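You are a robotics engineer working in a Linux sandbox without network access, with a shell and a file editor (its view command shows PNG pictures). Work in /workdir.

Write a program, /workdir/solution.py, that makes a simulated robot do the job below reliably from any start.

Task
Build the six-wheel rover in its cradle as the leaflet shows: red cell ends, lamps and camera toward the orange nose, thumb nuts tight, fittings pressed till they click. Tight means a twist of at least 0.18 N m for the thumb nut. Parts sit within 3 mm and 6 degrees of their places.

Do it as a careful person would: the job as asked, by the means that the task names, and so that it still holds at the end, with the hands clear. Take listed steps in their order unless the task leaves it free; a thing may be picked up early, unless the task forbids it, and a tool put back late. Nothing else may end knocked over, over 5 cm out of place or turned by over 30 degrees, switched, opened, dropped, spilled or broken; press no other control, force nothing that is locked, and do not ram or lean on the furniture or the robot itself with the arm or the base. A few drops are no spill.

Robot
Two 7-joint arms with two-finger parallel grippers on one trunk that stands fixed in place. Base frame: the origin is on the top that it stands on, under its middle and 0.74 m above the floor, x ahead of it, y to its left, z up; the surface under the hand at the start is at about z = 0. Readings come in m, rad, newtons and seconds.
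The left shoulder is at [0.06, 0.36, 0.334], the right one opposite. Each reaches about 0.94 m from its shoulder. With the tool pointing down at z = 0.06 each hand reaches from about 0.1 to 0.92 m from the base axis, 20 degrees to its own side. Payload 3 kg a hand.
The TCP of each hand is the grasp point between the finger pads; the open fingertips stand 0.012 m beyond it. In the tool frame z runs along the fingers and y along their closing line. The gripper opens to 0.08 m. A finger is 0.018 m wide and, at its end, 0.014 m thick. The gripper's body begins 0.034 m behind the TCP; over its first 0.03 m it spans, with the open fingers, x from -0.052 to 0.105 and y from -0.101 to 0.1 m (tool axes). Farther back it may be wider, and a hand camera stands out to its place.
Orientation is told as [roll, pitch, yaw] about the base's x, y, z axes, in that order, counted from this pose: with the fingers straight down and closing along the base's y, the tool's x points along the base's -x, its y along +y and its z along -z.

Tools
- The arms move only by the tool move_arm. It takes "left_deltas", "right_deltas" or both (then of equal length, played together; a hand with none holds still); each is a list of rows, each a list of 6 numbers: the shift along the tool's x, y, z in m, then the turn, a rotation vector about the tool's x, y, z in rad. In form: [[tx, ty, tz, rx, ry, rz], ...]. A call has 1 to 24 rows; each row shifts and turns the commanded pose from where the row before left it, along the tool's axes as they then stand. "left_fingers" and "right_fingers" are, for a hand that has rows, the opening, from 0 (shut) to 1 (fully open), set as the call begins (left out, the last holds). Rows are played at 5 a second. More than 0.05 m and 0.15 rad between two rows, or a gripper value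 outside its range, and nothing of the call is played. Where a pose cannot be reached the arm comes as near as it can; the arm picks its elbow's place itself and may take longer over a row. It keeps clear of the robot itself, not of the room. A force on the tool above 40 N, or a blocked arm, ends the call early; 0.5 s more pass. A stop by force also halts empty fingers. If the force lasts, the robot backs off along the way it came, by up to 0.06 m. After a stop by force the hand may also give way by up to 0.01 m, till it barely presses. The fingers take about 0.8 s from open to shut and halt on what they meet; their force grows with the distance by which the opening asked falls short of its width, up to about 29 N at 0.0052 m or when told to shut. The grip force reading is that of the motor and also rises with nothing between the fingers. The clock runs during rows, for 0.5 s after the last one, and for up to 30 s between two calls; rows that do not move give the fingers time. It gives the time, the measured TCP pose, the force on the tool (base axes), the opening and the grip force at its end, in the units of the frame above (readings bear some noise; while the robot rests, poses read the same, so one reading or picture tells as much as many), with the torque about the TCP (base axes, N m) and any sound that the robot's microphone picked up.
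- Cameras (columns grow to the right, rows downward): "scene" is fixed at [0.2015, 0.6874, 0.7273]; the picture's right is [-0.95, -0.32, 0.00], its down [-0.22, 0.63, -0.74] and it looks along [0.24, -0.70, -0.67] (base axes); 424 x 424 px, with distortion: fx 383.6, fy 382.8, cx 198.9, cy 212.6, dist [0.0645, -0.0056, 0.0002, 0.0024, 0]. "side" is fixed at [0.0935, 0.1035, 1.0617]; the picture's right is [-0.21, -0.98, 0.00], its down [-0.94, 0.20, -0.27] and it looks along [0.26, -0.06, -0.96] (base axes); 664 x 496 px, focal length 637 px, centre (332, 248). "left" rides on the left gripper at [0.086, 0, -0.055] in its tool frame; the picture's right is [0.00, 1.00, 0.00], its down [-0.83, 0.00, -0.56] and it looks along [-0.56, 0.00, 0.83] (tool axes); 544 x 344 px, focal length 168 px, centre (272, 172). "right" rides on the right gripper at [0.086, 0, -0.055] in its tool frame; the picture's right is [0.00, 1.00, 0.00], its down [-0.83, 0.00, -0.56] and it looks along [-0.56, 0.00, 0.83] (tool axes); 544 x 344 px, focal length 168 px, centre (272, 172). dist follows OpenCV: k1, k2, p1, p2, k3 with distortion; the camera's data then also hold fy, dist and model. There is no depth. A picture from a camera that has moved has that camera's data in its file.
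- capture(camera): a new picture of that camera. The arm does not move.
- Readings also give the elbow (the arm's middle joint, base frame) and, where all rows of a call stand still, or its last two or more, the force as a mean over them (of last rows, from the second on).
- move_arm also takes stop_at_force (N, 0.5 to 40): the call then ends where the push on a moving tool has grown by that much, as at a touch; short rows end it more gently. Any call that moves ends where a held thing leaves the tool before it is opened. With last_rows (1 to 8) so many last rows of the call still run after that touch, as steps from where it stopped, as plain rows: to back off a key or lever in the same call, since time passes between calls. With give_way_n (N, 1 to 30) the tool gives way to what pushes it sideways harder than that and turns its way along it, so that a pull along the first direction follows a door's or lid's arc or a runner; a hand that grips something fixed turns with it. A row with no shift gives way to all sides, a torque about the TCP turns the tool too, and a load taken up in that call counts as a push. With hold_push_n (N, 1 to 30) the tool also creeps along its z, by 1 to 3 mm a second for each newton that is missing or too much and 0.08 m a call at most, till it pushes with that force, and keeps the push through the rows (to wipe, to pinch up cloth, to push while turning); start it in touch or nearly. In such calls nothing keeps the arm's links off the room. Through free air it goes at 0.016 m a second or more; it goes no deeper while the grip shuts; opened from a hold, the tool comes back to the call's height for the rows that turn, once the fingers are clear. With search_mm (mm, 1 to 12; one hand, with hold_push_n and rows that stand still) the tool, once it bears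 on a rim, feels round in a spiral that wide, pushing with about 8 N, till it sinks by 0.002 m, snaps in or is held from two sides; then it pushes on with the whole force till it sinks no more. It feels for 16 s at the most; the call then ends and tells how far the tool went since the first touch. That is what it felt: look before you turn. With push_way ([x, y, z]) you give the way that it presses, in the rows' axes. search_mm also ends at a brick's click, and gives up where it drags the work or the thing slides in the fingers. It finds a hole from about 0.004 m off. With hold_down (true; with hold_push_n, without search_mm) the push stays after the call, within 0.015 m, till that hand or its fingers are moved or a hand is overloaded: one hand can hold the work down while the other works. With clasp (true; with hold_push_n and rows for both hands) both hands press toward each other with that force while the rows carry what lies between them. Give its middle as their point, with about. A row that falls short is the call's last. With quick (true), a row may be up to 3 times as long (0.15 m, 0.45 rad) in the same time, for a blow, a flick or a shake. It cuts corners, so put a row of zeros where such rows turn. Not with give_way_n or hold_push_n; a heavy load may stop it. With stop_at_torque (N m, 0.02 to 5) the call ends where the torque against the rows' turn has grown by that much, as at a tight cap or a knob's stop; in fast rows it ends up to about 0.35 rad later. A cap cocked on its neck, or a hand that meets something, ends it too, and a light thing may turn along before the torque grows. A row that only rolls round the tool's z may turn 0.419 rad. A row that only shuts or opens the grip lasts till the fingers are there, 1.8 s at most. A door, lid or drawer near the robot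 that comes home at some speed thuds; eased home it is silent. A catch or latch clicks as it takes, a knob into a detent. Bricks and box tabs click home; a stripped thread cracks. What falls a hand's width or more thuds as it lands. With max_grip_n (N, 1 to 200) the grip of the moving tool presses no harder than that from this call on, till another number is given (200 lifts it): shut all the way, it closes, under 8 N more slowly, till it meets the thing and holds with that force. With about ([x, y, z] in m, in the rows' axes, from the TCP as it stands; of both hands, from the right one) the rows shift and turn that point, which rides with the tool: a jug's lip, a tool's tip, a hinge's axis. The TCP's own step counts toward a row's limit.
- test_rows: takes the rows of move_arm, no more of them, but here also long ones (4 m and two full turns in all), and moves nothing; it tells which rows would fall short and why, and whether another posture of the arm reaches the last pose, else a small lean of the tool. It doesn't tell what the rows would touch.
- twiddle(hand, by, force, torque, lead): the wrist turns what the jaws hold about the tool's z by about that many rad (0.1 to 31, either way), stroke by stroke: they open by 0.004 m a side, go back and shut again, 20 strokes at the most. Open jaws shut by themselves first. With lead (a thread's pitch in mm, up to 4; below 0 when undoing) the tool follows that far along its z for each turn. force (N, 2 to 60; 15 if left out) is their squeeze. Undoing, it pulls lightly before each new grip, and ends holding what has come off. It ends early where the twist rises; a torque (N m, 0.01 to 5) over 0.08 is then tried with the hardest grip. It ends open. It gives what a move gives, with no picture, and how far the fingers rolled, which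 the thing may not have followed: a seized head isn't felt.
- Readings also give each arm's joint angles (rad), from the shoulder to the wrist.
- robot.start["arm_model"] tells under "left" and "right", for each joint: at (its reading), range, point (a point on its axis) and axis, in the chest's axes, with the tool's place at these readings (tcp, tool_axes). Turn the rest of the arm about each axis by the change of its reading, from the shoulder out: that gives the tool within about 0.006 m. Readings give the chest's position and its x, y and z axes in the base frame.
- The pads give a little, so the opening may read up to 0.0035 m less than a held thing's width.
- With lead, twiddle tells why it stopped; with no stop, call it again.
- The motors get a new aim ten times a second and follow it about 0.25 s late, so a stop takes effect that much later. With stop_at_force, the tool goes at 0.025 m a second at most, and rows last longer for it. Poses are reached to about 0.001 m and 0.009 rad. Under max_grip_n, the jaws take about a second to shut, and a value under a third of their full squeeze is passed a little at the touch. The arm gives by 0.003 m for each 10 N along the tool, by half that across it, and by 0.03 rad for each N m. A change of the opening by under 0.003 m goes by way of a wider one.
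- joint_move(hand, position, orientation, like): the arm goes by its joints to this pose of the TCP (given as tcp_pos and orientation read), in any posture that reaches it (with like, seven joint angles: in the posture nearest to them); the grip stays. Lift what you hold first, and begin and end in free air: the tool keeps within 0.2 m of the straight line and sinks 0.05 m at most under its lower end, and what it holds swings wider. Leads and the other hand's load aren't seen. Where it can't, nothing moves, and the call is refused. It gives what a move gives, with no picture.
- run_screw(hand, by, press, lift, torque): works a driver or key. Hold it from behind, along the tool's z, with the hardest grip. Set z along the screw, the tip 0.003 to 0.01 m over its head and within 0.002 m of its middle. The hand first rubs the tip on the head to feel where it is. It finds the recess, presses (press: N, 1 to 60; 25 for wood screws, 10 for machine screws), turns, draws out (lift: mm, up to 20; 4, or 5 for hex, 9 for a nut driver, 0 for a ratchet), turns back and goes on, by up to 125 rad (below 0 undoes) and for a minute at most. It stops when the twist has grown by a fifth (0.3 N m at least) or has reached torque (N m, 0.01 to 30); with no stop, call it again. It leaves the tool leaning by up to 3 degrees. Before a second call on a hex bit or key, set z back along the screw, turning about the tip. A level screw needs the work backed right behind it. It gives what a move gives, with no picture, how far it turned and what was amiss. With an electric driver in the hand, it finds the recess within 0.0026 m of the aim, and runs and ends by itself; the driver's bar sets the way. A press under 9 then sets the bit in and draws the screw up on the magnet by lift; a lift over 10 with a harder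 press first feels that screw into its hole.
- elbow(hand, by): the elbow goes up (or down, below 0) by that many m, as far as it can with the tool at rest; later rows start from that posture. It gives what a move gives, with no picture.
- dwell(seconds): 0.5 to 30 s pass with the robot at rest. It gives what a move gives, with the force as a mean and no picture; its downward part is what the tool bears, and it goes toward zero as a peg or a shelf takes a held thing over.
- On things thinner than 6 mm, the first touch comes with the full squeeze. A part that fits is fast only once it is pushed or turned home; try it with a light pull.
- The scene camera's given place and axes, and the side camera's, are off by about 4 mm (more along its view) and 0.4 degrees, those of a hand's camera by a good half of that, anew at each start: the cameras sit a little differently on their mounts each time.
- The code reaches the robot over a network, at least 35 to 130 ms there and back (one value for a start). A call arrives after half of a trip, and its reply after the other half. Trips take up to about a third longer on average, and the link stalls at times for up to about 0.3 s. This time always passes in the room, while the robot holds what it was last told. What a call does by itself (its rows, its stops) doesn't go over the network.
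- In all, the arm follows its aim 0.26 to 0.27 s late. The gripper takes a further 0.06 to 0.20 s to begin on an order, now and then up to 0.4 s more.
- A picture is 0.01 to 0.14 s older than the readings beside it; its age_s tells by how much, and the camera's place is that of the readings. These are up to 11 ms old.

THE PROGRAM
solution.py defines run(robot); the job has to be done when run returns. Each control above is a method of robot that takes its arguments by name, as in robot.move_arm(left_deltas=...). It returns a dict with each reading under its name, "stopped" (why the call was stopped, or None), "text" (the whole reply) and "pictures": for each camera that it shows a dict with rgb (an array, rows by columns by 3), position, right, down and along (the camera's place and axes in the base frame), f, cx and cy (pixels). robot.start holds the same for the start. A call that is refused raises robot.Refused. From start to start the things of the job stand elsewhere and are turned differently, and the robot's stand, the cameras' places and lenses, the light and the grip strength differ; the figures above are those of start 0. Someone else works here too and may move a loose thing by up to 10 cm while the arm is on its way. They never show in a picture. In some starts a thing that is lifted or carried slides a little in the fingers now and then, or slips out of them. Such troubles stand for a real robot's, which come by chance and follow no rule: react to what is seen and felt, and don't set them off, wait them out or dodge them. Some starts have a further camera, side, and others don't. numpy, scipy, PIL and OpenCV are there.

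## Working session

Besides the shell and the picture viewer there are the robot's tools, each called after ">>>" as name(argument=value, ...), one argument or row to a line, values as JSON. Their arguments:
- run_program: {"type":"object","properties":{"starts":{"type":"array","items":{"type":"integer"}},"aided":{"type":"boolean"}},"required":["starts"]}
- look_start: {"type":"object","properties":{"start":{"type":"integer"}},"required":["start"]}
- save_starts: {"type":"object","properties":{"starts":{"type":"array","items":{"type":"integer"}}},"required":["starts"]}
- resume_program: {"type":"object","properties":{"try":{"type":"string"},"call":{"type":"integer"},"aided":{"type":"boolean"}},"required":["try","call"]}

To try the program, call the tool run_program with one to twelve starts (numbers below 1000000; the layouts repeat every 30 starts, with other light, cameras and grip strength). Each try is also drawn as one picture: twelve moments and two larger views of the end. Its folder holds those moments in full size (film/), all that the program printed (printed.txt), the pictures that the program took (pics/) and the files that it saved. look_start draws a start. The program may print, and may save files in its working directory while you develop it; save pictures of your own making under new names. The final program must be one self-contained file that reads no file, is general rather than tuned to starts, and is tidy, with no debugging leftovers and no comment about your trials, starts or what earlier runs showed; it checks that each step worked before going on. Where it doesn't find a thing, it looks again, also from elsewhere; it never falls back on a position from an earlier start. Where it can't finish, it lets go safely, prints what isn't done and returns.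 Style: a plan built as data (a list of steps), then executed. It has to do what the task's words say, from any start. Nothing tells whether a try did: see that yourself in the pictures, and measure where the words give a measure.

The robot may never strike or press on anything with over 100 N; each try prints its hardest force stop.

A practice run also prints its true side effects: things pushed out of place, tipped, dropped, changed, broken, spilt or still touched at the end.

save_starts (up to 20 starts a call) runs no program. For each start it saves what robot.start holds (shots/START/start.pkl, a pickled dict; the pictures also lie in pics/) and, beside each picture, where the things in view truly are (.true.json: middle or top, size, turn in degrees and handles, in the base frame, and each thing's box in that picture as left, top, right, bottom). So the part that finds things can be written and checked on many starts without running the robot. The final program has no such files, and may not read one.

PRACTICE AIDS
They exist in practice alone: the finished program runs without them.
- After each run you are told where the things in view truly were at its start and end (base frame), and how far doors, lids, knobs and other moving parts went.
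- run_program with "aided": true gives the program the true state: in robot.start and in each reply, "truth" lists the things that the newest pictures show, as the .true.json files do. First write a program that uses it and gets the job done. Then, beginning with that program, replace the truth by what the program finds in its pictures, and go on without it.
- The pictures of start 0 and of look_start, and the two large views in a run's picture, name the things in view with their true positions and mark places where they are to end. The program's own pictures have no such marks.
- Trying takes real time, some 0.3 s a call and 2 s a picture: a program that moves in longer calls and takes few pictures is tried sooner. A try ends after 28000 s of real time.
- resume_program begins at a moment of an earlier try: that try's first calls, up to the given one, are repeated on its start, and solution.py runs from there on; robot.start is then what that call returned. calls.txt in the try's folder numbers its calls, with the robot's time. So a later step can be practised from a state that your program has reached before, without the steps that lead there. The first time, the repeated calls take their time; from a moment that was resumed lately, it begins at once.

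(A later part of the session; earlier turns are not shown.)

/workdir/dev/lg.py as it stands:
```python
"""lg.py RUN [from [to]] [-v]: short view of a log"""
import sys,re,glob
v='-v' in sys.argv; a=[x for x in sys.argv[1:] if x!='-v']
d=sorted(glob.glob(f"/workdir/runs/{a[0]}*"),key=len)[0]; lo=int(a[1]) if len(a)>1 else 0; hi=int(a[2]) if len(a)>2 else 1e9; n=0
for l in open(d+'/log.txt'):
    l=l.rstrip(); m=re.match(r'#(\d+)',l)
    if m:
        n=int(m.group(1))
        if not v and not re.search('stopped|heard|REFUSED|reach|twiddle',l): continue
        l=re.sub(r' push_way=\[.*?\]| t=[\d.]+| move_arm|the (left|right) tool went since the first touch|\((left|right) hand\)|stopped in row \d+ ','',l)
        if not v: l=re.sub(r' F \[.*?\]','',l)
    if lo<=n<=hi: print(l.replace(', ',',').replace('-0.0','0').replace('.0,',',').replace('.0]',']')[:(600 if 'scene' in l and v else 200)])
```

```bash
cd /workdir && python dev/lg.py 040_start26 700 800 -v | grep -v "  fit \|route via" | cut -c1-210 | awk 'NR<48 || NR>112' | head -75; grep -n "leant" runs/037_start1/log.txt | cut -c1-260
```

```text
#700 right=6 -> [433.5,368.7,186.4] F [0.2,0,0.5] op 76.8
#701 pic 223 right
#702 joint_move  -> [343.5,383.6,181.2] F [0.8,0,0.6] op 76.8
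#703 pic 224 right
  scene + [('thumb nut',[-334,9,17])] missing []
!! In step 7,thumb nut at x = 96 mm: the thumb nut is not where it was.
== #703 step 7,thumb nut at x = 96 mm cpu 123
#704 joint_move  -> [282.9,346.6,92.7] F [-0.5,0,0] op 76.8
#705 right=1 -> [282.8,345.3,73.6] F [-0.5,0.2,0.4] op 76.8
#706 pic 225 right
#707 right=1 -> [282.3,345.9,91.8] F [0.4,-0.5,-0.2] op 76.8
#708 joint_move  -> [271.9,361.7,123] F [0.5,-0.7,-0.4] op 76.8
#709 joint_move  -> [267,375.3,116.5] F [0.4,-0.7,0.7] op 76.8
#710 right=2 -> [266.2,375,95.1] F [0.4,-0.2,1.7] op 76.8
#711 pic 226 right
  guess thumb nut [-346,-94,17] up [ 0.   01 -1.  ] m 0.73 s 0.65 lead -10
#712 right=2 -> [266.2,374.4,115.7] F [-0.3,0.8,0.2] op 76.8
#713 joint_move  -> [276.6,383.9,116] F [0.2,-0.4,0.6] op 76.8
#714 right=2 -> [276,384.3,95.4] F [-0.2,0.3,-0.1] op 76.8
#715 pic 227 right
  guess thumb nut [-346,-94,17] up [01 -0.    1.  ] m 0.77 s 0.92 lead 4
#716 right=2 -> [276,384.2,116] F [-1.2,-0.7,0] op 76.8
#717 joint_move  -> [274.1,377.5,111] F [-0.1,-0.2,0.1] op 76.8
#718 joint_move  -> [282.2,380.8,92.1] F [0.3,-0.2,0.1] op 76.8
#719 pic 228 right
  guess thumb nut [-346,-94,17] up [-0. -0.  1.] m 0.72 s 0.90 lead 1
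#720 joint_move  -> [305.2,358.2,97.9] F [-0.3,0.1,0.2] op 76.8
#721 joint_move  -> [336.1,349.5,94] F [-0.5,-0.4,0.1] op 76.8
#722 pic 229 right
  guess thumb nut [-346,-95,17] up [ 0. -0.  1.] m 0.71 s 0.91 lead 4
> take thumb nut left c=3.82 tilt 40 w=24.4 g=[6,0,18] at [-346,-95,10] up [-0. -0.  1.]
#723 left=1 f=0.53 -> [239.8,359.5,564.1] F [0.2,0.8,-0.4] op 42.4
#724 joint_move  -> [482.5,-12.6,481.9] F [0.5,0.5,0.5] op 76.8
#725 joint_move  -> [239.7,-360.1,563.6] F [0.4,0.9,-0.1] op 76.8
#726 joint_move  -> [278,374.8,97.6] F [-1.4,-0.1,-0.6] op 42.4
#727 left=2 -> [262.5,377.3,67.8] F [1,0.1,0.1] op 42.4
#728 pic 230 left
#729 left=2 stop_at_force=5.0 -> [255.7,390.1,29.7] F [0.5,0.1,-0.4] op 42.4
#730 left=1 f=0.0 -> [255.6,390.1,29.7] F [-0.7,-0.1,0.5] op 24.0
#731 left=1 stop_at_force=16.0 -> [255.7,390.9,53.8] F [0.9,0.6,0.1] op 24.0
#732 pic 231 left
> put left c=0.93 tilt 40 w=24.4 g=[6,0,19] at [-117,-201,0] up [0. 0. 1.]
#733 left=1 stop_at_force=8.0 -> [256.7,390.7,90.7] F [0.1,-0.5,-1] op 24.0 left hand out of reach,approached as far as the arm can: row 1 (row 1: the arm would meet the robot's body; short by 0.007 m
#734 left=1 stop_at_force=8.0 -> [255.2,390.9,53.7] F [0.3,-0.2,0.1] op 24.0
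!! In step 7,thumb nut at x = 96 mm: the left hand did not arrive (left hand out of reach,approached as far as the arm can: row 1 (row 1: the arm would meet the robot's body; short by 0.007 m and 0.0 
== #734 step 7,thumb nut at x = 96 mm cpu 128
#735 pic 232 left
#771 pic 238 left
> put left c=1.79 tilt 40 w=24.4 g=[6,0,19] at [-309,102,10] up [0. 0. 1.]
#772 left=1 stop_at_force=8.0 -> [256.6,393.3,89.9] F [-0.8,-0.4,0.5] op 23.9 left hand out of reach,approached as far as the arm can: row 1 (row 1: the arm would meet the robot's body; short by 0.007
#773 left=1 stop_at_force=8.0 -> [256.7,392.5,52.8] F [-0.2,-1,0] op 23.9
!! In step 7,thumb nut at x = 96 mm: the left hand did not arrive (left hand out of reach,approached as far as the arm can: row 1 (row 1: the arm would meet the robot's body; short by 0.007 m and 0.0 
== #773 step 7,thumb nut at x = 96 mm cpu 144
#774 pic 239 left
> put left c=1.88 tilt 19 w=24.4 g=[6,0,19] at [-307,103,12] up [ 0.36 -0.    0.93]
#775 left=1 stop_at_force=8.0 -> [256.4,392.2,87.9] F [0.4,0.6,0] op 23.9 left hand out of reach,approached as far as the arm can: row 1 (row 1: the arm would meet the robot's body; short by 0.01 m an
#776 left=1 stop_at_force=8.0 -> [256.7,393.5,52.7] F [0,-0.2,0.5] op 23.9
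!! In step 7,thumb nut at x = 96 mm: the left hand did not arrive (left hand out of reach,approached as far as the arm can: row 1 (row 1: the arm would meet the robot's body; short by 0.01 m and 0.0 r
== #776 step 7,thumb nut at x = 96 mm cpu 149
#777 pic 240 left
> put left c=2.29 tilt 40 w=24.4 g=[6,0,19] at [-327,-114,10] up [0. 0. 1.]
#778 left=1 stop_at_force=8.0 -> [256.3,393.6,89.7] F [-0.5,0.6,-0.3] op 23.9 left hand out of reach,approached as far as the arm can: row 1 (row 1: the arm would meet the robot's body; short by 0.007
#779 left=1 stop_at_force=8.0 -> [256.9,393,54.3] F [0.2,-0.4,-0.4] op 23.9
!! In step 7,thumb nut at x = 96 mm: the left hand did not arrive (left hand out of reach,approached as far as the arm can: row 1 (row 1: the arm would meet the robot's body; short by 0.007 m and 0.0 
== #779 step 7,thumb nut at x = 96 mm cpu 153
#780 pic 241 left
> put left c=2.34 tilt 40 w=24.4 g=[6,0,19] at [-63,-213,0] up [0. 0. 1.]
#781 left=1 stop_at_force=8.0 -> [256.6,393.3,92.1] F [0.2,-0.7,-0.3] op 23.9 left hand out of reach,approached as far as the arm can: row 1 (row 1: the arm would meet the robot's body; short by 0.006
#782 left=1 stop_at_force=8.0 -> [257.4,392.8,53.2] F [-0.9,0.4,0.2] op 23.9
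!! In step 7,thumb nut at x = 96 mm: the left hand did not arrive (left hand out of reach,approached as far as the arm can: row 1 (row 1: the arm would meet the robot's body; short by 0.006 m and 0.0 
== #782 step 7,thumb nut at x = 96 mm cpu 158
#783 pic 242 left
> put left c=2.47 tilt 40 w=24.4 g=[6,0,19] at [-63,-213,0] up [0. 0. 1.]
#784 left=1 stop_at_force=8.0 -> [257.5,393.2,93.8] F [0,0.1,0.6] op 23.9 left hand out of reach,approached as far as the arm can: row 1 (row 1: the arm would meet the robot's body; short by 0.004 m a
#785 left=1 stop_at_force=8.0 -> [257.4,392.5,52.1] F [0.5,0,-0.9] op 23.9
982:#388 t=669.8 move_arm right=3 -> [470.4, 265.3, 56.8] F [-0.3, 0.6, 0.7] op 77.7 the right forearm leant on something, up to 25 N | stopped in row 3 (right hand): the arm was blocked (forearm on something outside); the commanded pose is now the measured on
983:#389 t=671.9 move_arm right=1 stop_at_force=8.0 -> [469.1, 264.0, 91.4] F [0.3, 0.7, 0.0] op 77.7 the right forearm leant on something, up to 8 N
```

```bash
cd /workdir && python dev/lg.py 040_start28 655 702 -v | grep -v "route via\|joint_move" | awk '!/fit fitted/ || !(p ~ /fit fitted/) {print} {p=$0}' | cut -c1-230 | head -70
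```

```text
#655 right=2 stop_at_force=8.0 -> [379.4,114.1,147.3] F [0.5,-1.2,0.4] op 60.7
#656 pic 188 right
  fit seat sup 0.76 [-0.9,0.4,-0.2,-1.5,-0.8,0]
  height -0.2
!! Done: step 9,dish at x = -64 mm.
== #656 step 9,whip at x = -64 mm cpu 91
#658 pic 189 right
#660 pic 190 right
  guess whip [-222,145,49] up [-0. -0.  1.] m 1.00 s 0.92 lead 999
> take whip right c=0.60 tilt 0 w=4.0 g=[0,0,63] at [-222,146,10] up [ 0. -0.  1.]
#661 right=1 f=0.275 -> [486.1,258.4,150.2] F [0.5,-0.3,0.5] op 21.5
#663 pic 191 right
  fit take sup 0.95 [0.5,-0.3,0,0,0.1,0]
#664 right=2 stop_at_force=5.0 -> [493.6,272.7,74] F [0.5,-0.1,-0.3] op 21.5
#665 right=1 f=0.0 -> [493.6,272.5,73.8] F [-0.1,-0.8,-1.2] op 3.9
#666 right=1 stop_at_force=16.0 -> [494.3,272.9,99.5] F [-0.7,0.7,0] op 3.9
#667 pic 192 right
  fit fitted sup 0.74 [-0.1,0,0,-0.2,-0.4,0]
> offer right c=0.30 tilt 0 w=4.0 g=[-1,0,64] at [-63,-31,67] up [0. 0. 1.]
#668 right=1 stop_at_force=8.0 -> [494,274.3,140.9] F [0.2,0.2,0.3] op 3.9
#671 pic 193 right
  fit fitted sup 0.65 [0,0,0,-0.1,-0.2,0]
  fit measure_rover sup 0.88 [-0.2,0.9,-0.1,0,0,0]
#672 right=1 stop_at_force=8.0 -> [320,114.4,145.9] F [0.3,0.1,0] op 3.9
#673 pic 194 right
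  fit fitted sup 0.70 [-0.2,0,0,-0.2,-0.4,0]
  fit measure_rover sup 0.86 [0,-0.1,0,0,0,0]
> insert from [-0.7  1.2 14.8]
#674 right=8 stop_at_force=7.0 -> [318,113.5,130.9] F [0.6,0,1.4] op 3.9 heard: snap | : force
  rel [ 0.2 -0.8 -0.2] F [0.  0.6 1.4] T [02  0.01  0.01]
#675 right=1 f=0.275 -> [318,113.5,130.8] F [1.1,-0.4,0.1] op 21.8
#676 right=2 stop_at_force=8.0 -> [316.7,113.7,175.9] F [0,-0.3,0.3] op 21.8
#677 pic 195 right
  fit seat sup 0.71 [0.2,0,0,-0.4,0.2,0]
  height 0.0
!! Done: step 9,whip at x = -64 mm.
== #677 step 9,mast at x = 62 mm cpu 92
#679 pic 196 right
#681 pic 197 right
  guess mast [180,150,55] up [-0. -0.  1.] m 1.00 s 0.85 lead 181
> take mast right c=0.15 tilt 0 w=11.4 g=[0,0,63] at [180,150,10] up [0. 0. 1.]
#682 right=1 f=0.368 -> [489.3,-147.9,162.6] F [-1.2,-0.6,0.9] op 30.0
#684 right=1 stop_at_force=8.0 -> [499.2,-129,118.3] F [0.6,-0.6,-1] op 30.0
#685 pic 198 right
  fit take sup 0.89 [-0.6,-0.1,0,-0.2,-0.1,0.4]
#686 right=2 stop_at_force=5.0 -> [499.9,-129.5,71.9] F [0,0.1,0.3] op 30.0
#687 right=1 f=0.0 -> [499.9,-129.3,72.1] F [0.1,0.3,-0.6] op 12.0
#688 right=1 stop_at_force=16.0 -> [499.5,-129.4,97.6] F [-0.2,-0.5,-0.1] op 12.0
#689 pic 199 right
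  fit fitted sup 0.85 [-0.1,0.1,-0.1,-0.3,0.4,0]
> offer right c=0.00 tilt 0 w=11.4 g=[1,0,62] at [62,28,67] up [0. 0. 1.]
#690 right=1 stop_at_force=8.0 -> [499.2,-129.6,140] F [-0.3,0,-0.4] op 12.0
#692 right=1 stop_at_force=8.0 -> [378.2,-13.2,168.1] F [-0.6,0.3,0.7] op 12.0
#693 pic 200 right
  fit fitted sup 0.72 [-0.1,0.1,-0.1,-0.2,0.5,0]
  fit measure_rover sup 0.69 [0.2,-0.8,0,0,0,0.1]
#694 right=1 stop_at_force=8.0 -> [377.6,-12.3,143.9] F [0,-0.9,1.3] op 12.0
#695 pic 201 right
  fit fitted sup 0.61 [0,0.1,0,0,0.3,0.1]
  fit measure_rover sup 0.76 [-0.7,0,0,0,0,0]
#696 right=1 stop_at_force=8.0 -> [377.4,-11.3,141] F [-0.2,-0.1,-0.5] op 12.0
#697 pic 202 right
  fit fitted sup 0.84 [0.1,0,0,0,0.1,0]
  fit measure_rover sup 0.76 [-0.3,-0.1,0,0,0,0.1]
> insert from [-0.2 -0.1 12.1]
#698 right=7 stop_at_force=7.0 -> [378.2,-10.3,136.8] F [-0.5,-0.8,2] op 12.0 : force
  rel [-1.2  0.7  7.9] F [ 0.8 -0.5  2. ] T [ 0.01  0.04 04]
#699 right=5 hold_push_n=20.0 search_mm=4 -> [377.6,-3.5,127.8] F [0.5,0.7,2.7] op 12.0 : [0005,0.0069,0088] | : it sank and bears again,or is held from two sides; the commanded pose is now the measur
  rel [-8.   0.1 -1.1] F [-0.7  0.5  2.7] T [-0.   03  0.01]
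#700 right=5 hold_push_n=20.0 -> [378.3,-1.1,126.6] F [-3.6,1.9,19.3] op 12.0
```

```bash
cd /workdir; wc -l src/*; cat src/s4_arm.py
```

```text
      0 src/__pycache__
      6 src/head.txt
    337 src/s10_planning.py
    187 src/s11_handling.py
    173 src/s12_job.py
    243 src/s1_geometry.py
    150 src/s2_models.py
    193 src/s3_vision.py
    204 src/s4_arm.py
    127 src/s5_room.py
    211 src/s6_motion.py
    206 src/s7_kinds.py
    244 src/s8_finding.py
    277 src/s9_scene.py
   2558 total
from s3_vision import *  # SECTION

# ======================================================================================
# The arms.
# ======================================================================================

ROW_SHIFT, ROW_TURN, ROWS_PER_CALL = 48.0, 0.145, 24
FULL_OPENING, WRIST_BEHIND = 80.0, 207.0
CAMERA_SEAT = 85.65, 0.0, -54.5
FINGER_POINTS = Shape(finger_solids(0)[:3]).cloud(3.5)
FINGER_POINTS, FINGER_SIDES = (np.r_[FINGER_POINTS, FINGER_POINTS * [1, -1, 1]], np.repeat([Y, -Y], len(FINGER_POINTS), 0))
PALM_POINTS = Shape(palm_solids()).cloud(6)
PALM_POINTS = PALM_POINTS[(PALM_POINTS[:, 2] > -85) | (np.abs(PALM_POINTS[:, 1]) > 95)]


def finger_points(inner, outer, every=1):
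    """Points on all that the fingers sweep between two openings (numbers, or one pair for each pose)."""
    inner, outer = (np.asarray(opening, float)[..., None] for opening in (inner, outer))
    points = FINGER_POINTS[::every]
    return points + np.where(np.abs(points[:, 1]) < 0.5, inner, outer)[..., None] / 2 * FINGER_SIDES[::every]


class Trouble(Exception):
    """A step did not go as it should."""


SETBACKS = Trouble, ValueError, IndexError  # the last two arise where pictures show too little to reckon with


@contextlib.contextmanager
def noting_trouble(note='Going on without that:'):
    """For what the job can do without, or try again."""
    try:
        yield
    except SETBACKS as trouble:
        print(note, f'{trouble}.')


class Arm:
    """Kinematics of one arm in the robot's base frame, for many postures at once."""

    def __init__(self, model, chest):
        self.at = np.array(model['at'])
        self.low, self.high = np.array(model['range']).T
        self.points, self.axes = apply(chest, 1000 * np.array(model['point'])), unit(model['axis']) @ chest[:3, :3].T
        self.tool = chest @ pose(1000 * np.array(model['tcp']), rot(rotvec(np.array(model['tool_axes']).T)))
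        self.cross = np.array([np.cross(np.eye(3), a) for a in self.axes])

    def forward(self, joints):
        """A point on each joint's axis, the axes, and the tool's pose."""
        turn = (joints - self.at)[..., None, None]
        turns = np.eye(3) + np.sin(turn) * self.cross + (1 - np.cos(turn)) * (self.cross @ self.cross)
        r, t, points, axes = np.tile(np.eye(3), (len(joints), 1, 1)), 0, [], []
        for j in range(7):
            points.append(r @ self.points[j] + t)
            axes.append(r @ self.axes[j])
            r = r @ turns[:, j]
            t = points[-1] - r @ self.points[j]
        return np.stack(points, 1), np.stack(axes, 1), pose(t, r) @ self.tool

    def natural(self, tools):
        """Elbow-up postures to begin the search for these poses with."""
        wrist = tools[:, :3, 3] - WRIST_BEHIND * tools[:, :3, 2] - self.points[0]
        bearing = np.arctan2(wrist[:, 1], wrist[:, 0])
        upright = rot(np.cross(tools[:, :3, 2], -Z) / np.sinc(np.arccos(-tools[:, 2, 2].clip(-0.99, 1)) / np.pi)[:, None]) @ tools[:, :3, :3]
        side, middle = self.axes[0, 2], (self.low[6] + self.high[6]) / 2
        joints = np.tile([0, -0.2, 0, 2.1, 0, 1.2, 0], (len(tools), 1))
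        joints[:, 0] = side * bearing
        roll = side * (bearing - np.arctan2(-upright[:, 0, 1], upright[:, 1, 1]))
        joints[:, 6] = (roll - middle + np.pi) % (2 * np.pi) - np.pi + middle
        return joints.clip(self.low + 0.2, self.high - 0.2)

    def inverse(self, tools, joints=None, rounds=36):
        """Joint angles for the poses, and which of them are reached."""
        joints = self.natural(tools) if joints is None else np.array(np.broadcast_to(joints, (len(tools), 7)))
        low, high = self.low + 0.05, self.high - 0.05
        for k in range(rounds):
            points, axes, now = self.forward(joints)
            miss = np.c_[(tools - now)[:, :3, 3] / 1000, 0.3 * rotvec(tools[:, :3, :3] @ now[:, :3, :3].transpose(0, 2, 1))]
            jacobian = np.concatenate([np.cross(axes, now[:, None, :3, 3] - points) / 1000, 0.3 * axes], 2).transpose(0, 2, 1)
            room = np.minimum(joints - low, high - joints)
            ease = (0.1 * np.sign(low + high - 2 * joints) * (1 - room / 0.3).clip(0, 1)
                    - joints * [0, 0, 0.15, 0, 0.045, 0, 0]) * (k < rounds - 8)
            free = jacobian * (room / 0.15).clip(0.02, 1)[:, None]
            push = np.linalg.solve(free @ jacobian.transpose(0, 2, 1) + 2e-4 * np.eye(6), miss[..., None] - jacobian @ ease[..., None])
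            step = ease + (free.transpose(0, 2, 1) @ push)[..., 0]
            joints = (joints + step * np.minimum(1, 0.4 / np.abs(step).max(1).clip(1e-9))[:, None]).clip(low, high)
        return joints, np.linalg.norm(miss, axis=1) < 1e-3

    def stretch(self, tools):
        """How far the wrist is from the shoulder at these poses."""
        return np.linalg.norm(tools[:, :3, 3] - WRIST_BEHIND * tools[:, :3, 2] - self.points[0], axis=1)

    def room(self, joints):
        """How far the nearest joint is from the end of its range."""
        return np.minimum(joints - self.low, self.high - joints).min(-1)


class Hand:
    """One gripper with its arm and camera, moved in world coordinates."""

    def __init__(self, robot, name):
        start = robot.start
        self.robot, self.name = robot, name
        chest = pose(1000 * np.array(start['chest position']), np.array(start['chest axes']).T)
        self.arm = Arm(start['arm_model'][name], chest)
        self.base = pose()          # the robot's base frame in the world, as this arm reads it
        self.mount_error = pose()   # how the camera sits, against how it is said to
        self.load = self.held = None    # the part in the fingers, and its pose in the tool frame
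        self.width = 0.0                # of that part between the pads
        self.clicks, self.slipped = 0, False    # fittings heard to go home, less those heard to come out
        self.note(start)
        camera = camera_pose(start['pictures'][name])
        self.mount = pose(CAMERA_SEAT, (inv(self.reported) @ camera)[:3, :3])
        self.camera_bias = (camera - self.reported @ self.mount)[:3, 3]

    def note(self, reply):
        def reading(key):
            return np.array(reply[f'{self.name}_{key}'], float)

        def line_with(words):
            return next((line for line in reply['text'].splitlines() if words in line), '')

        self.reported = pose(1000 * reading('tcp_pos'), Rotation.from_euler('xyz', reading('orientation')).as_matrix() @ TOOL_DOWN)
        self.joints, self.opening = reading('joint angles'), 1000 * reading('opening')
        self.force = self.base[:3, :3] @ reading('ft_force')
        self.torque = self.base[:3, :3] @ reading('wrist_torque')
        self.text = reply['text']
        self.stopped = reply.get('stopped') or line_with('out of reach')
        heard = line_with('heard:')
        self.clicks += heard.count('snap') + heard.count('click') - heard.count('pop')
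        self.slipped |= self.load is not None and 'left the tool' in self.stopped

    def order(self, control, **options):
        try:
            self.note(control(**options))
        except self.robot.Refused as refusal:
            raise Trouble(f'the robot refused an order ({refusal})') from None

    @property
    def pose(self):
        return self.base @ self.reported

    def release(self):
        """Returns the part that the hand no longer holds, at the place where it last was."""
        part, self.load, self.slipped = self.load, None, False
        part.place = self.pose @ self.held
        return part

    def grips(self, width):
        """Whether the shut fingers have something of that width between them."""
        return not self.slipped and max(width - 5, 0.3 * width) < self.opening < width + 3

    def points(self, palm=True):
        """Points on the hand and on what it holds, in the tool frame."""
        load = [apply(self.held, self.load.shape.cloud(5))] if self.load else []
        return np.concatenate([finger_points(self.opening, self.opening)] + load + [PALM_POINTS] * palm)

    def look(self):
        return View(self, self.robot.capture(camera=self.name)['pictures'][self.name])

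    def reach(self, tools, joints=None):
        return self.arm.inverse(inv(self.base) @ tools, joints)

    def divided(self, waypoints, step):
        """The poses, a row apart, on the way from the hand through the waypoints."""
        poses = [self.pose]
        for goal in waypoints:
            shift, turn = gap(poses[-1], goal)
            n = int(np.ceil(max(shift / step, turn / ROW_TURN, 1e-6)))
            poses += list(between(poses[-1], goal, np.arange(1, n + 1) / n))
        return poses

    def move(self, waypoints=(), opening=None, still=0, step=ROW_SHIFT, **options):
        """Goes through the poses, then stands for so many rows.  Returns whether it neither was stopped nor fell short."""
        poses = self.divided(waypoints, step)
        poses = np.array(poses + poses[-1:] * still)
        rows = (untwist(inv(poses[:-1]) @ poses[1:]) / [1000, 1000, 1000, 1, 1, 1]).tolist()
        if opening is not None:
            options[f'{self.name}_fingers'] = float(np.clip(opening / FULL_OPENING, 0, 1))
        for k in range(0, len(rows), ROWS_PER_CALL):
            self.order(self.robot.move_arm, **{f'{self.name}_deltas': rows[k:k + ROWS_PER_CALL]}, **options)
            if self.stopped:
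                return False
        return True

    def set_fingers(self, opening):
        self.move(opening=opening, still=1)

    def push_down(self, force, **options):
        return self.move(still=5, hold_push_n=force, push_way=(-self.pose[2, :3]).tolist(), **options)

    def twiddle(self, **options):
        self.order(self.robot.twiddle, hand=self.name, **options)

    def swing(self, joints):
        """Goes by the joints; for free air only.  Returns whether the robot took the order."""
        goal = self.arm.forward(joints[None])[2][0]
        try:
            self.order(self.robot.joint_move, hand=self.name, position=(goal[:3, 3] / 1000).tolist(), like=joints.tolist(),
                       orientation=Rotation.from_matrix(goal[:3, :3] @ TOOL_DOWN).as_euler('xyz').tolist())
        except Trouble:
            return False
        return Truewc: src/__pycache__: Is a directory
```

```bash
cd /workdir; cat src/s5_room.py src/s6_motion.py
```

```text
from s4_arm import *  # SECTION

# ======================================================================================
# Keeping clear of things.
# ======================================================================================

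LIMB_RADIUS, PALM_RADIUS = 75.0, 118.0
CRUISING_HEIGHT, HEADROOM, LEAST_PLAY = 75.0, 55.0, 1.3
STEADY = 3.0    # how far a centre of mass may seem to overhang before the thing is taken to tip


class Relief:
    """The height of the highest thing over each cell of the table, and if that is a roof, of the highest beneath it."""
    CORNER, SIZE = np.array([-750, -480]), np.array([1500, 980])

    def __init__(self, heights=None, cell=1, beneath=None):
        self.heights, self.cell, self.beneath = np.zeros(self.SIZE, np.float32) if heights is None else heights, cell, beneath

    def under(self, roof):
        return Relief(np.maximum(self.heights, roof.heights), beneath=self.heights)

    def with_bodies(self, bodies):
        heights = self.heights.copy()
        for body in bodies:
            normals = body.shape.normals @ body.place[:3, :3].T
            offsets = body.shape.offsets + normals @ (body.place[:3, 3] - np.r_[self.CORNER, 0])
            corners = apply(body.place, body.shape.corners)[..., :2] - self.CORNER
            for solid, planes, corner in zip(body.shape.solids, np.dstack([normals, offsets]).astype(np.float32), corners):
                (i0, j0), (i1, j1) = np.array([corner.min(0), corner.max(0) + 1]).clip(0, self.SIZE).astype(int)
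                xs, ys = np.arange(i0, i1, dtype=np.float32)[:, None] + 0.5, np.arange(j0, j1, dtype=np.float32) + 0.5
                top, bottom = np.inf, -np.inf
                for a, b, c, d in planes[:None if solid.is_round else 6]:
                    z = (d - a * xs - b * ys) / (c if abs(c) > 1e-4 else 1e-4)
                    top, bottom = (np.minimum(top, z), bottom) if c >= -1e-4 else (top, np.maximum(bottom, z))
                np.maximum(heights[i0:i1, j0:j1], np.where(top > bottom, top, 0), out=heights[i0:i1, j0:j1])
        return Relief(heights)

    def grown(self, aside, up):
        """With everything made wider and higher by so many mm; narrower if aside is below 0."""
        change = cv2.dilate if aside > 0 else cv2.erode
        return Relief(change(self.heights, np.ones((2 * abs(aside) + 1,) * 2, np.uint8)) + np.float32(up))

    def for_balls(self, radius, cell=10):
        """How low the middle of a ball may come."""
        coarse = self.grown(cell // 2, 0).heights[cell // 2::cell, cell // 2::cell]
        reach = cell * np.arange(-int(radius // cell), int(radius // cell) + 1)
        cap = radius ** 2 - reach[:, None] ** 2 - reach ** 2
        return Relief(ndimage.grey_dilation(coarse, footprint=cap > 0, structure=np.sqrt(cap.clip(0)), mode='nearest'), cell)

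    def at(self, points):
        i, j = (((points[..., k] - self.CORNER[k]) / self.cell).astype(np.intp).clip(0, self.heights.shape[k] - 1) for k in range(2))
        heights = self.heights[i, j]
        return heights if self.beneath is None else np.where(points[..., 2] < heights - HEADROOM, self.beneath[i, j], heights)

    def clearance(self, poses, points):
        """For each pose, how far the lowest of the points that ride on it stays above the relief."""
        out = [np.zeros(0)]
        for k in range(0, len(poses), 200):
            placed = apply(poses[k:k + 200], points if points.ndim == 2 else points[k:k + 200])
            out.append((placed[..., 2] - self.at(placed)).min(-1))
        return np.concatenate(out)

    def lowered(self, poses, points):
        """The poses, raised or lowered till the points touch the relief."""
        return pose(-self.clearance(poses, points)[:, None] * Z) @ poses

    def toppled(self, poses, points, balance):
        """The poses, tipped a little way as a thing with this centre of mass would, and lowered."""
        ways = ring(np.arange(8) * np.pi / 4)
        placed, centres = apply(poses, points), poses[:, :3, :3] @ balance + poses[:, :3, 3]
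        gaps, arms = (placed[..., 2] - self.at(placed)).astype(np.float32), (placed - centres[:, None]).astype(np.float32)
        tips = np.zeros((len(poses), 3))
        for angle in (0.16, 0.12, 0.08, 0.05, 0.03, 0.015):
            steps = np.r_[[np.zeros(3)], angle * ways]
            drops = (steps + (1 - np.cos(angle)) * Z * steps.any(1)[:, None]).astype(np.float32) @ arms.transpose(0, 2, 1)
            best = ((drops - gaps[:, None]).max(2) + STEADY * np.linalg.norm(steps, axis=1)).argmin(1)
            gaps, tips = gaps - drops[np.arange(len(poses)), best], tips + steps[best]
            arms = arms @ rot(np.cross(Z, steps)).astype(np.float32).transpose(0, 2, 1)[best]
        return self.lowered(pose(centres, rot(np.cross(Z, tips))) @ pose(-centres) @ poses, points)


class Room:
    """The free space that a relief, and a roof over part of it, leave to the robot."""

    def __init__(self, relief, roof, robot_bodies):
        self.limbs = relief.under(roof).for_balls(LIMB_RADIUS)
        self.wide, self.roof = relief.under(roof).grown(14, 14), roof.grown(4, 0)
        self.aloft = Relief(self.wide.heights.clip(CRUISING_HEIGHT))
        relief = relief.with_bodies(robot_bodies)
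        self.tight, self.easy = (relief.grown(*margins).under(roof.grown(*margins)) for margins in ((1, 0.8), (4, 2.5)))

    def limb_clearance(self, hand, joints):
        """How far the arm stays from the things on the table, the wall and the shelf on it."""
        points, axes, tools = hand.arm.forward(joints)
        forearm = [points[:, 3] + along * (points[:, 4] - points[:, 3]) + bulge * axes[:, 5]
                   for along, bulge in ((0, 0), (0.3, 0), (0.55, 15), (0.8, 45), (1, 58), (1, 0))]
        wrist = [tools[:, :3, 3] - back * tools[:, :3, 2] for back in (WRIST_BEHIND, WRIST_BEHIND + 40, 70)]
        balls = apply(hand.base, np.stack(forearm + wrist, 1))
        _, y, z = np.moveaxis(balls, -1, 0)
        to_shelf = np.hypot((SHELF_FRONT - y).clip(0), np.maximum(SHELF_FOOT - z, z - SHELF_TOP).clip(0))
        behind = np.minimum(to_shelf, WALL - y) - np.r_[[LIMB_RADIUS] * 8, PALM_RADIUS]
        return np.minimum((z - self.limbs.at(balls))[:, :-1].min(1), behind.min(1))

    def hand_cost(self, tools, widths):
        """How cramped the hand is at these poses and on its way there, with the fingers about things of these
        widths; infinite where it would touch something."""
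        def fingers(relief, chosen, play, back=0, every=1):
            points = finger_points(widths[chosen], widths[chosen] + 2 * play, every)
            return relief.clearance(tools[chosen] @ pose(-back * Z), points)

        cost = np.full(len(tools), np.inf)
        for left in np.array_split(np.arange(len(tools)), len(tools) // 400 + 1):
            for back, every in ((0, 11), (0, 1), (22, 3), (45, 3)):
                left = left[fingers(self.tight, left, LEAST_PLAY, back, every) > 0]
                left = left[self.tight.clearance(tools[left] @ pose(-back * Z), PALM_POINTS[::every]) > 0]
            cost[left] = (0.3 * (-fingers(self.easy, left, 3) / 6).clip(0, 1) + 0.6 * (fingers(self.tight, left, 2.5) < 0)
                          + 0.3 * (-self.wide.clearance(tools[left], PALM_POINTS) / 20).clip(0, 1)
                          + 0.9 * (-self.easy.clearance(tools[left], PALM_POINTS) / 2).clip(0, 1))
        return cost

    def play(self, tool, width):
        """How far each finger may stand off a thing of this width."""
        for play in (9, 7, 5.5, 4, 3, 2):
            points = finger_points(width, min(width + 2.4 * play, FULL_OPENING))
            if self.tight.clearance(tool @ pose(-np.outer((0, 11, 22, 45), Z)), points).min() > 0:
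                return play
        return LEAST_PLAY
from s5_room import *  # SECTION

# ======================================================================================
# Getting about.
# ======================================================================================

SIGHT_LINE = unit([0, -0.2, 1])     # in the camera's frame: well clear of the fingers
SHORTEST_STRETCH, LONGEST_STRETCH = 240.0, 810.0
CAREFUL_STEP, GUARD = 20.0, 8.0     # near things: a row's length, and the force that ends a move
DETOURS = np.array(list(itertools.product((0, 80, -80, 160), (0, 110), (20, 80, 180))))    # ahead, to the arm's own side, up
PARKED = np.array([0, -1.1, 0, 2.3, 0, 1.9, 0])     # the hand is high up, and the shoulder shows the table its narrow side
HAND_BALLS = np.array([(0, 0, -63, 52), (0, 77, -57, 26), (0, -77, -57, 26), (90, 0, -70, 18), (0, 40, 6, 10), (0, -40, 6, 10),
                       (0, 0, -140, 52), (0, 0, -230, 58)])     # middles in the tool frame, and radii


def tool_pose(p, yaw=0.0, pitch=0.0):
    """A tool that points down with its camera toward the robot, then pitched and turned by so many degrees."""
    return pose(p, rot(Z * (90 + yaw) * DEG) @ rot(Y * pitch * DEG) @ TOOL_DOWN)


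def to_segment(points, a, b):
    along = ((points - a) @ (b - a) / np.sum((b - a) ** 2)).clip(0, 1)
    return np.linalg.norm(points - a - along[..., None] * (b - a), axis=-1)


class Mover:
    """Takes the hands through the free air, one at a time while the other waits aside."""

    def __init__(self, robot, hands, scene):
        self.robot, self.hands, self.scene = robot, hands, scene
        self.parked = set()
        self.barred, self.misses = [], []   # poses that a hand did not get to, and those at which it got no hold
        self.dead_ends = {hand: [] for hand in hands}       # postures in which an arm got no farther
        self.last_way = {hand: [PARKED] for hand in hands}

    def park(self, hand):
        if hand not in self.parked:
            self.travel(hand, hand.base @ hand.arm.forward(PARKED[None])[2][0], PARKED, alone=False)
            self.parked.add(hand)

    def travel(self, hand, goal, joints=None, alone=True):
        """Takes the hand to the goal, over all that stands between."""
        if alone:
            for other in self.hands:
                if other is not hand:
                    self.park(other)
        self.parked.discard(hand)
        try:
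            self.cross_over(hand, goal, hand.reach(goal[None])[0][0] if joints is None else joints)
        except Trouble:
            if not hand.slipped:
                self.barred.append((hand, goal))
            raise

    def cross_over(self, hand, goal, joints):
        def care(tool, relief):
            near = hand.load or relief.clearance(tool[None], points)[0] < 0
            return {'stop_at_force': GUARD} if near else {'step': CAREFUL_STEP}

        room, points = self.scene.room(), hand.points()
        direct = (gap(hand.pose, goal)[0] < 130 and np.abs(joints - hand.joints).max() < 0.5
                  and room.easy.clearance(between(hand.pose, goal, np.linspace(0, 1, 14)), points).min() > 0)
        way_down = [goal]
        if not direct:
            way_up, (*way_down, end) = self.way_up(hand, room, hand.pose), [goal, *self.way_up(hand, room, goal)]
            if gap(way_up[-1], hand.pose)[0] > 2:
                self.glide(hand, way_up, **care(hand.pose, room.easy))
            self.last_way[hand] = self.route(hand, room, hand.joints, hand.reach(end[None], joints)[0][0])
            self.swing(hand, self.last_way[hand])
        if gap(hand.pose, goal)[0] > 4:
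            self.glide(hand, way_down[::-1], **care(goal, room.wide))

    def way_up(self, hand, room, tool):
        """The poses that lead from this one into the free air: out from under the leaflet, if need be, and then up."""
        points = hand.points()
        asides = shifted(tool, np.outer(np.arange(0, 121, 10), np.sign(tool[0, 3]) * X))
        steps = np.argmax(room.roof.clearance(asides, points) > -HEADROOM / 2)
        top = self.above(hand, asides[steps], max(0, 3 - room.aloft.clearance(asides[steps][None], points)[0]))
        return [asides[steps], top] if steps else [top]

    def glide(self, hand, waypoints, **options):
        """A move that has to arrive; if it does not, the hand goes back the way it came."""
        poses = hand.divided(waypoints, ROW_SHIFT)
        if not hand.move(waypoints, **options):
            trouble = Trouble(f'the {hand.name} hand did not arrive ({hand.stopped})')
            shifts, turns = gap(np.array(poses), hand.pose)
            if not hand.slipped:
                self.dead_ends[hand] += [hand.joints] * ('out of reach' in hand.stopped)
                hand.move(poses[:max(1, np.argmin(shifts + 200 * turns))][::-1], stop_at_force=GUARD)
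            raise trouble

    def swing(self, hand, postures):
        """Moves the joints evenly through the postures; if the robot will not, the tool takes the same way by rows."""
        stages = [postures[0]] + [stage for leg in itertools.pairwise(postures) for stage in self.stages(hand, *leg)]
        for k, joints in enumerate(stages[1:]):
            if not hand.swing(joints):
                path = np.concatenate([np.linspace(*leg, 7)[1:] for leg in itertools.pairwise(stages[k:])])
                return self.glide(hand, hand.base @ hand.arm.forward(path)[2])
            if hand.stopped:
                raise Trouble(f'the {hand.name} hand was stopped ({hand.stopped})')

    def stages(self, hand, first, last):
        """Divides a move of the joints till the tool keeps near a straight line; else the robot picks a way of its own."""
        path = np.linspace(first, last, 15)
        points = hand.arm.forward(path)[2][:, :3, 3]
        off_line = points - np.linspace(points[0], points[-1], 15)
        if np.linalg.norm(off_line, axis=1).max() > 140 or (points[:, 2] < points[[0, -1], 2].min() - 35).any():
            return self.stages(hand, first, path[7]) + self.stages(hand, path[7], last)
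        return [last]

    def route(self, hand, room, first, last):
        """Postures from the first to the last, between which neither the hand, its load nor the arm comes near anything."""
        def spares(path):
            over_things = room.aloft.clearance(hand.base @ hand.arm.forward(path)[2], points)
            to_dead_ends = [100 * np.linalg.norm(path - joints, axis=1) - 45 for joints in self.dead_ends[hand]]
            return np.array([over_things, room.limb_clearance(hand, path), self.spare_in_posture(hand, path) - 15, *to_dead_ends]).T

        def is_free(a, b):
            spare = spares(np.linspace(a, b, 25))
            return (spare > np.linspace(*spare[[0, -1]].clip(max=0), 25) - 6).all()

        points = hand.points()
        if is_free(first, last):
            return [first, last]
        seeds = np.repeat(np.linspace(first, last, 3), len(DETOURS), 0)
        detours = np.tile(DETOURS * (1, np.sign(hand.arm.points[0, 1]), 1), (3, 1))
        vias, reached = hand.arm.inverse(pose(detours) @ hand.arm.forward(seeds)[2], seeds)
        postures = np.r_[[first, last, PARKED], self.last_way[hand], vias[reached & (spares(vias).min(1) > 0)]]
        efforts = 0.6 + np.linalg.norm(postures[:, None] - postures, axis=2)
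        queue, visited = [(0.0, 0.0, [0])], set()
        while queue:
            _, effort, way = heapq.heappop(queue)
            if way[-1] not in visited and (len(way) == 1 or is_free(*postures[way[-2:]])):
                if way[-1] == 1:
                    return postures[way]
                visited.add(way[-1])
                for k, more in enumerate(effort + efforts[way[-1]]):
                    heapq.heappush(queue, (more + efforts[k, 1] * (k != 1), more, way + [k]))
        raise Trouble(f'there is no free way for the {hand.name} hand')

    def posture_cost(self, hand, room, tools):
        """How awkward each pose is for the arm (infinite if it cannot take it), and the joint angles for it."""
        cost, joints = np.full(len(tools), np.inf), np.zeros((len(tools), 7))
        local = inv(hand.base) @ tools
        near = np.nonzero((hand.arm.stretch(local) < LONGEST_STRETCH) & (self.spare_room(hand, local) > 0))[0]
        if len(near):
            joints[near], reached = hand.reach(tools[near])
            spares = np.array([hand.arm.room(joints[near]) / 0.35, self.spare_in_posture(hand, joints[near]) / 25,
                               room.limb_clearance(hand, joints[near]) / 25])
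            cost[near] = np.where(reached & (spares.min(0) > 0), 0.8 * ((1 - spares).clip(0) ** 2).sum(0), np.inf)
        for barred_hand, barred in self.barred:
            if barred_hand is hand:
                shift, turn = gap(barred, tools)
                cost += 3 * np.exp(-(shift / 90) ** 2 - (turn / 0.4) ** 2)
        return np.where(cost < 5, cost, np.inf), joints

    def spare_room(self, hand, tools, arm_balls=()):
        """How much nearer the robot lets a hand, and balls on its arm, come to the arms' feet, columns and
        shoulders and to the pole between them.  All in the robot's base frame."""
        balls = np.concatenate([apply(tools, HAND_BALLS[:, :3]), *arm_balls], 1)
        radii, own = np.r_[HAND_BALLS[:, 3], [55] * len(arm_balls)], hand.arm.points[0]
        other, flat = own * (1, -1, 1), np.array([1, 1, 0])
        capsules = [(shoulder * flat + 62 * Z, shoulder * flat + 113 * Z, 111) for shoulder in (own, other)]
        capsules += [(own * flat, own, 90), (other * flat, other, 80), (other - 80 * Y, other + 80 * Y, 75), (35 * X, 340 * Z - 75 * X, 38)]
        spares = [(to_segment(balls, a, b) - radius - radii).min(1) for a, b, radius in capsules]
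        return np.min(spares + [hand.arm.stretch(tools) - SHORTEST_STRETCH], 0)

    def spare_in_posture(self, hand, joints):
        points, axes, tools = hand.arm.forward(joints)
        wrist = [points[:, 5:6] + 60 * side * axes[:, 5:6] for side in BOTH]
        forearm = [points[:, 3:4] + f * (points[:, 5:6] - points[:, 3:4]) for f in (0, 0.3, 0.55, 0.8)]
        return self.spare_room(hand, tools, wrist + forearm)

    def above(self, hand, tool, height):
        """The pose so much higher, and as much farther from the nearer foot as that takes."""
        local = inv(hand.base) @ tool
        foot = hand.arm.points[0] * (1, np.sign(local[1, 3] * hand.arm.points[0, 1]), 0)
        away = unit((local[:3, 3] - foot) * (1, 1, 0))
        poses = shifted(local, np.r_[[0 * Z], height * Z + np.outer(np.arange(0, 1.2 * height + 1, 3), away)])
        spare = self.spare_room(hand, poses)
        return hand.base @ poses[1 + np.argmax(spare[1:].clip(max=min(spare[0], 15)))]

    def look_at(self, point, distance, hands, subject=None, seen_from=(), slant=0.0):
        """A picture of the point from about that distance and slant, from another side than those given."""
        for _ in range(3):
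            hand, tool, joints = self.vantage(point, distance, hands, subject, seen_from, slant)
            with noting_trouble():
                self.travel(hand, tool, joints)
                return hand.look()
        raise Trouble('no camera gets to look there')

    def vantage(self, point, distance, hands, subject, seen_from, slant):
        ways = np.array([tool_pose((0, 0, 0), yaw, pitch) for yaw in range(0, 360, 30) for pitch in (-40, -20, 0, 23, 45)])
        options = []
        for hand in hands:
            room, cameras = self.scene.room(), ways @ hand.mount
            sights = np.tile(cameras[:, :3, :3] @ SIGHT_LINE, (2, 1))
            lengths = np.repeat([distance, 1.35 * distance], len(ways))
            tools = pose(point - lengths[:, None] * sights - np.tile(cameras[:, :3, 3], (2, 1))) @ np.tile(ways, (2, 1, 1))
            cost, joints = self.posture_cost(hand, room, tools)
            cost[room.wide.clearance(tools, hand.points()) < 0] = np.inf
            on_the_way = point - np.linspace(12, distance, 40)[:, None, None] * sights
            cost += 1.5 * (on_the_way[..., 2] < self.scene.room(subject).tight.at(on_the_way)).any(0)
            cost += 0.4 * (lengths > distance) + 1.5 * (np.arccos(-sights[:, 2].clip(-1, 1)) - slant * DEG) ** 2
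            cost += 0.12 * np.abs(joints - hand.joints).max(1) + 0.3 * (hand in self.parked)
            for eye in seen_from:
                cost += 1.5 * np.exp(-(np.linalg.norm(sights - unit(point - eye), axis=1) / 0.5) ** 2)
            options += [(c, hand, t, q) for c, t, q in zip(cost, tools, joints) if np.isfinite(c)]
        if not options:
            raise Trouble('no camera can be brought to look there')
        return min(options, key=lambda option: option[0])[1:]
```

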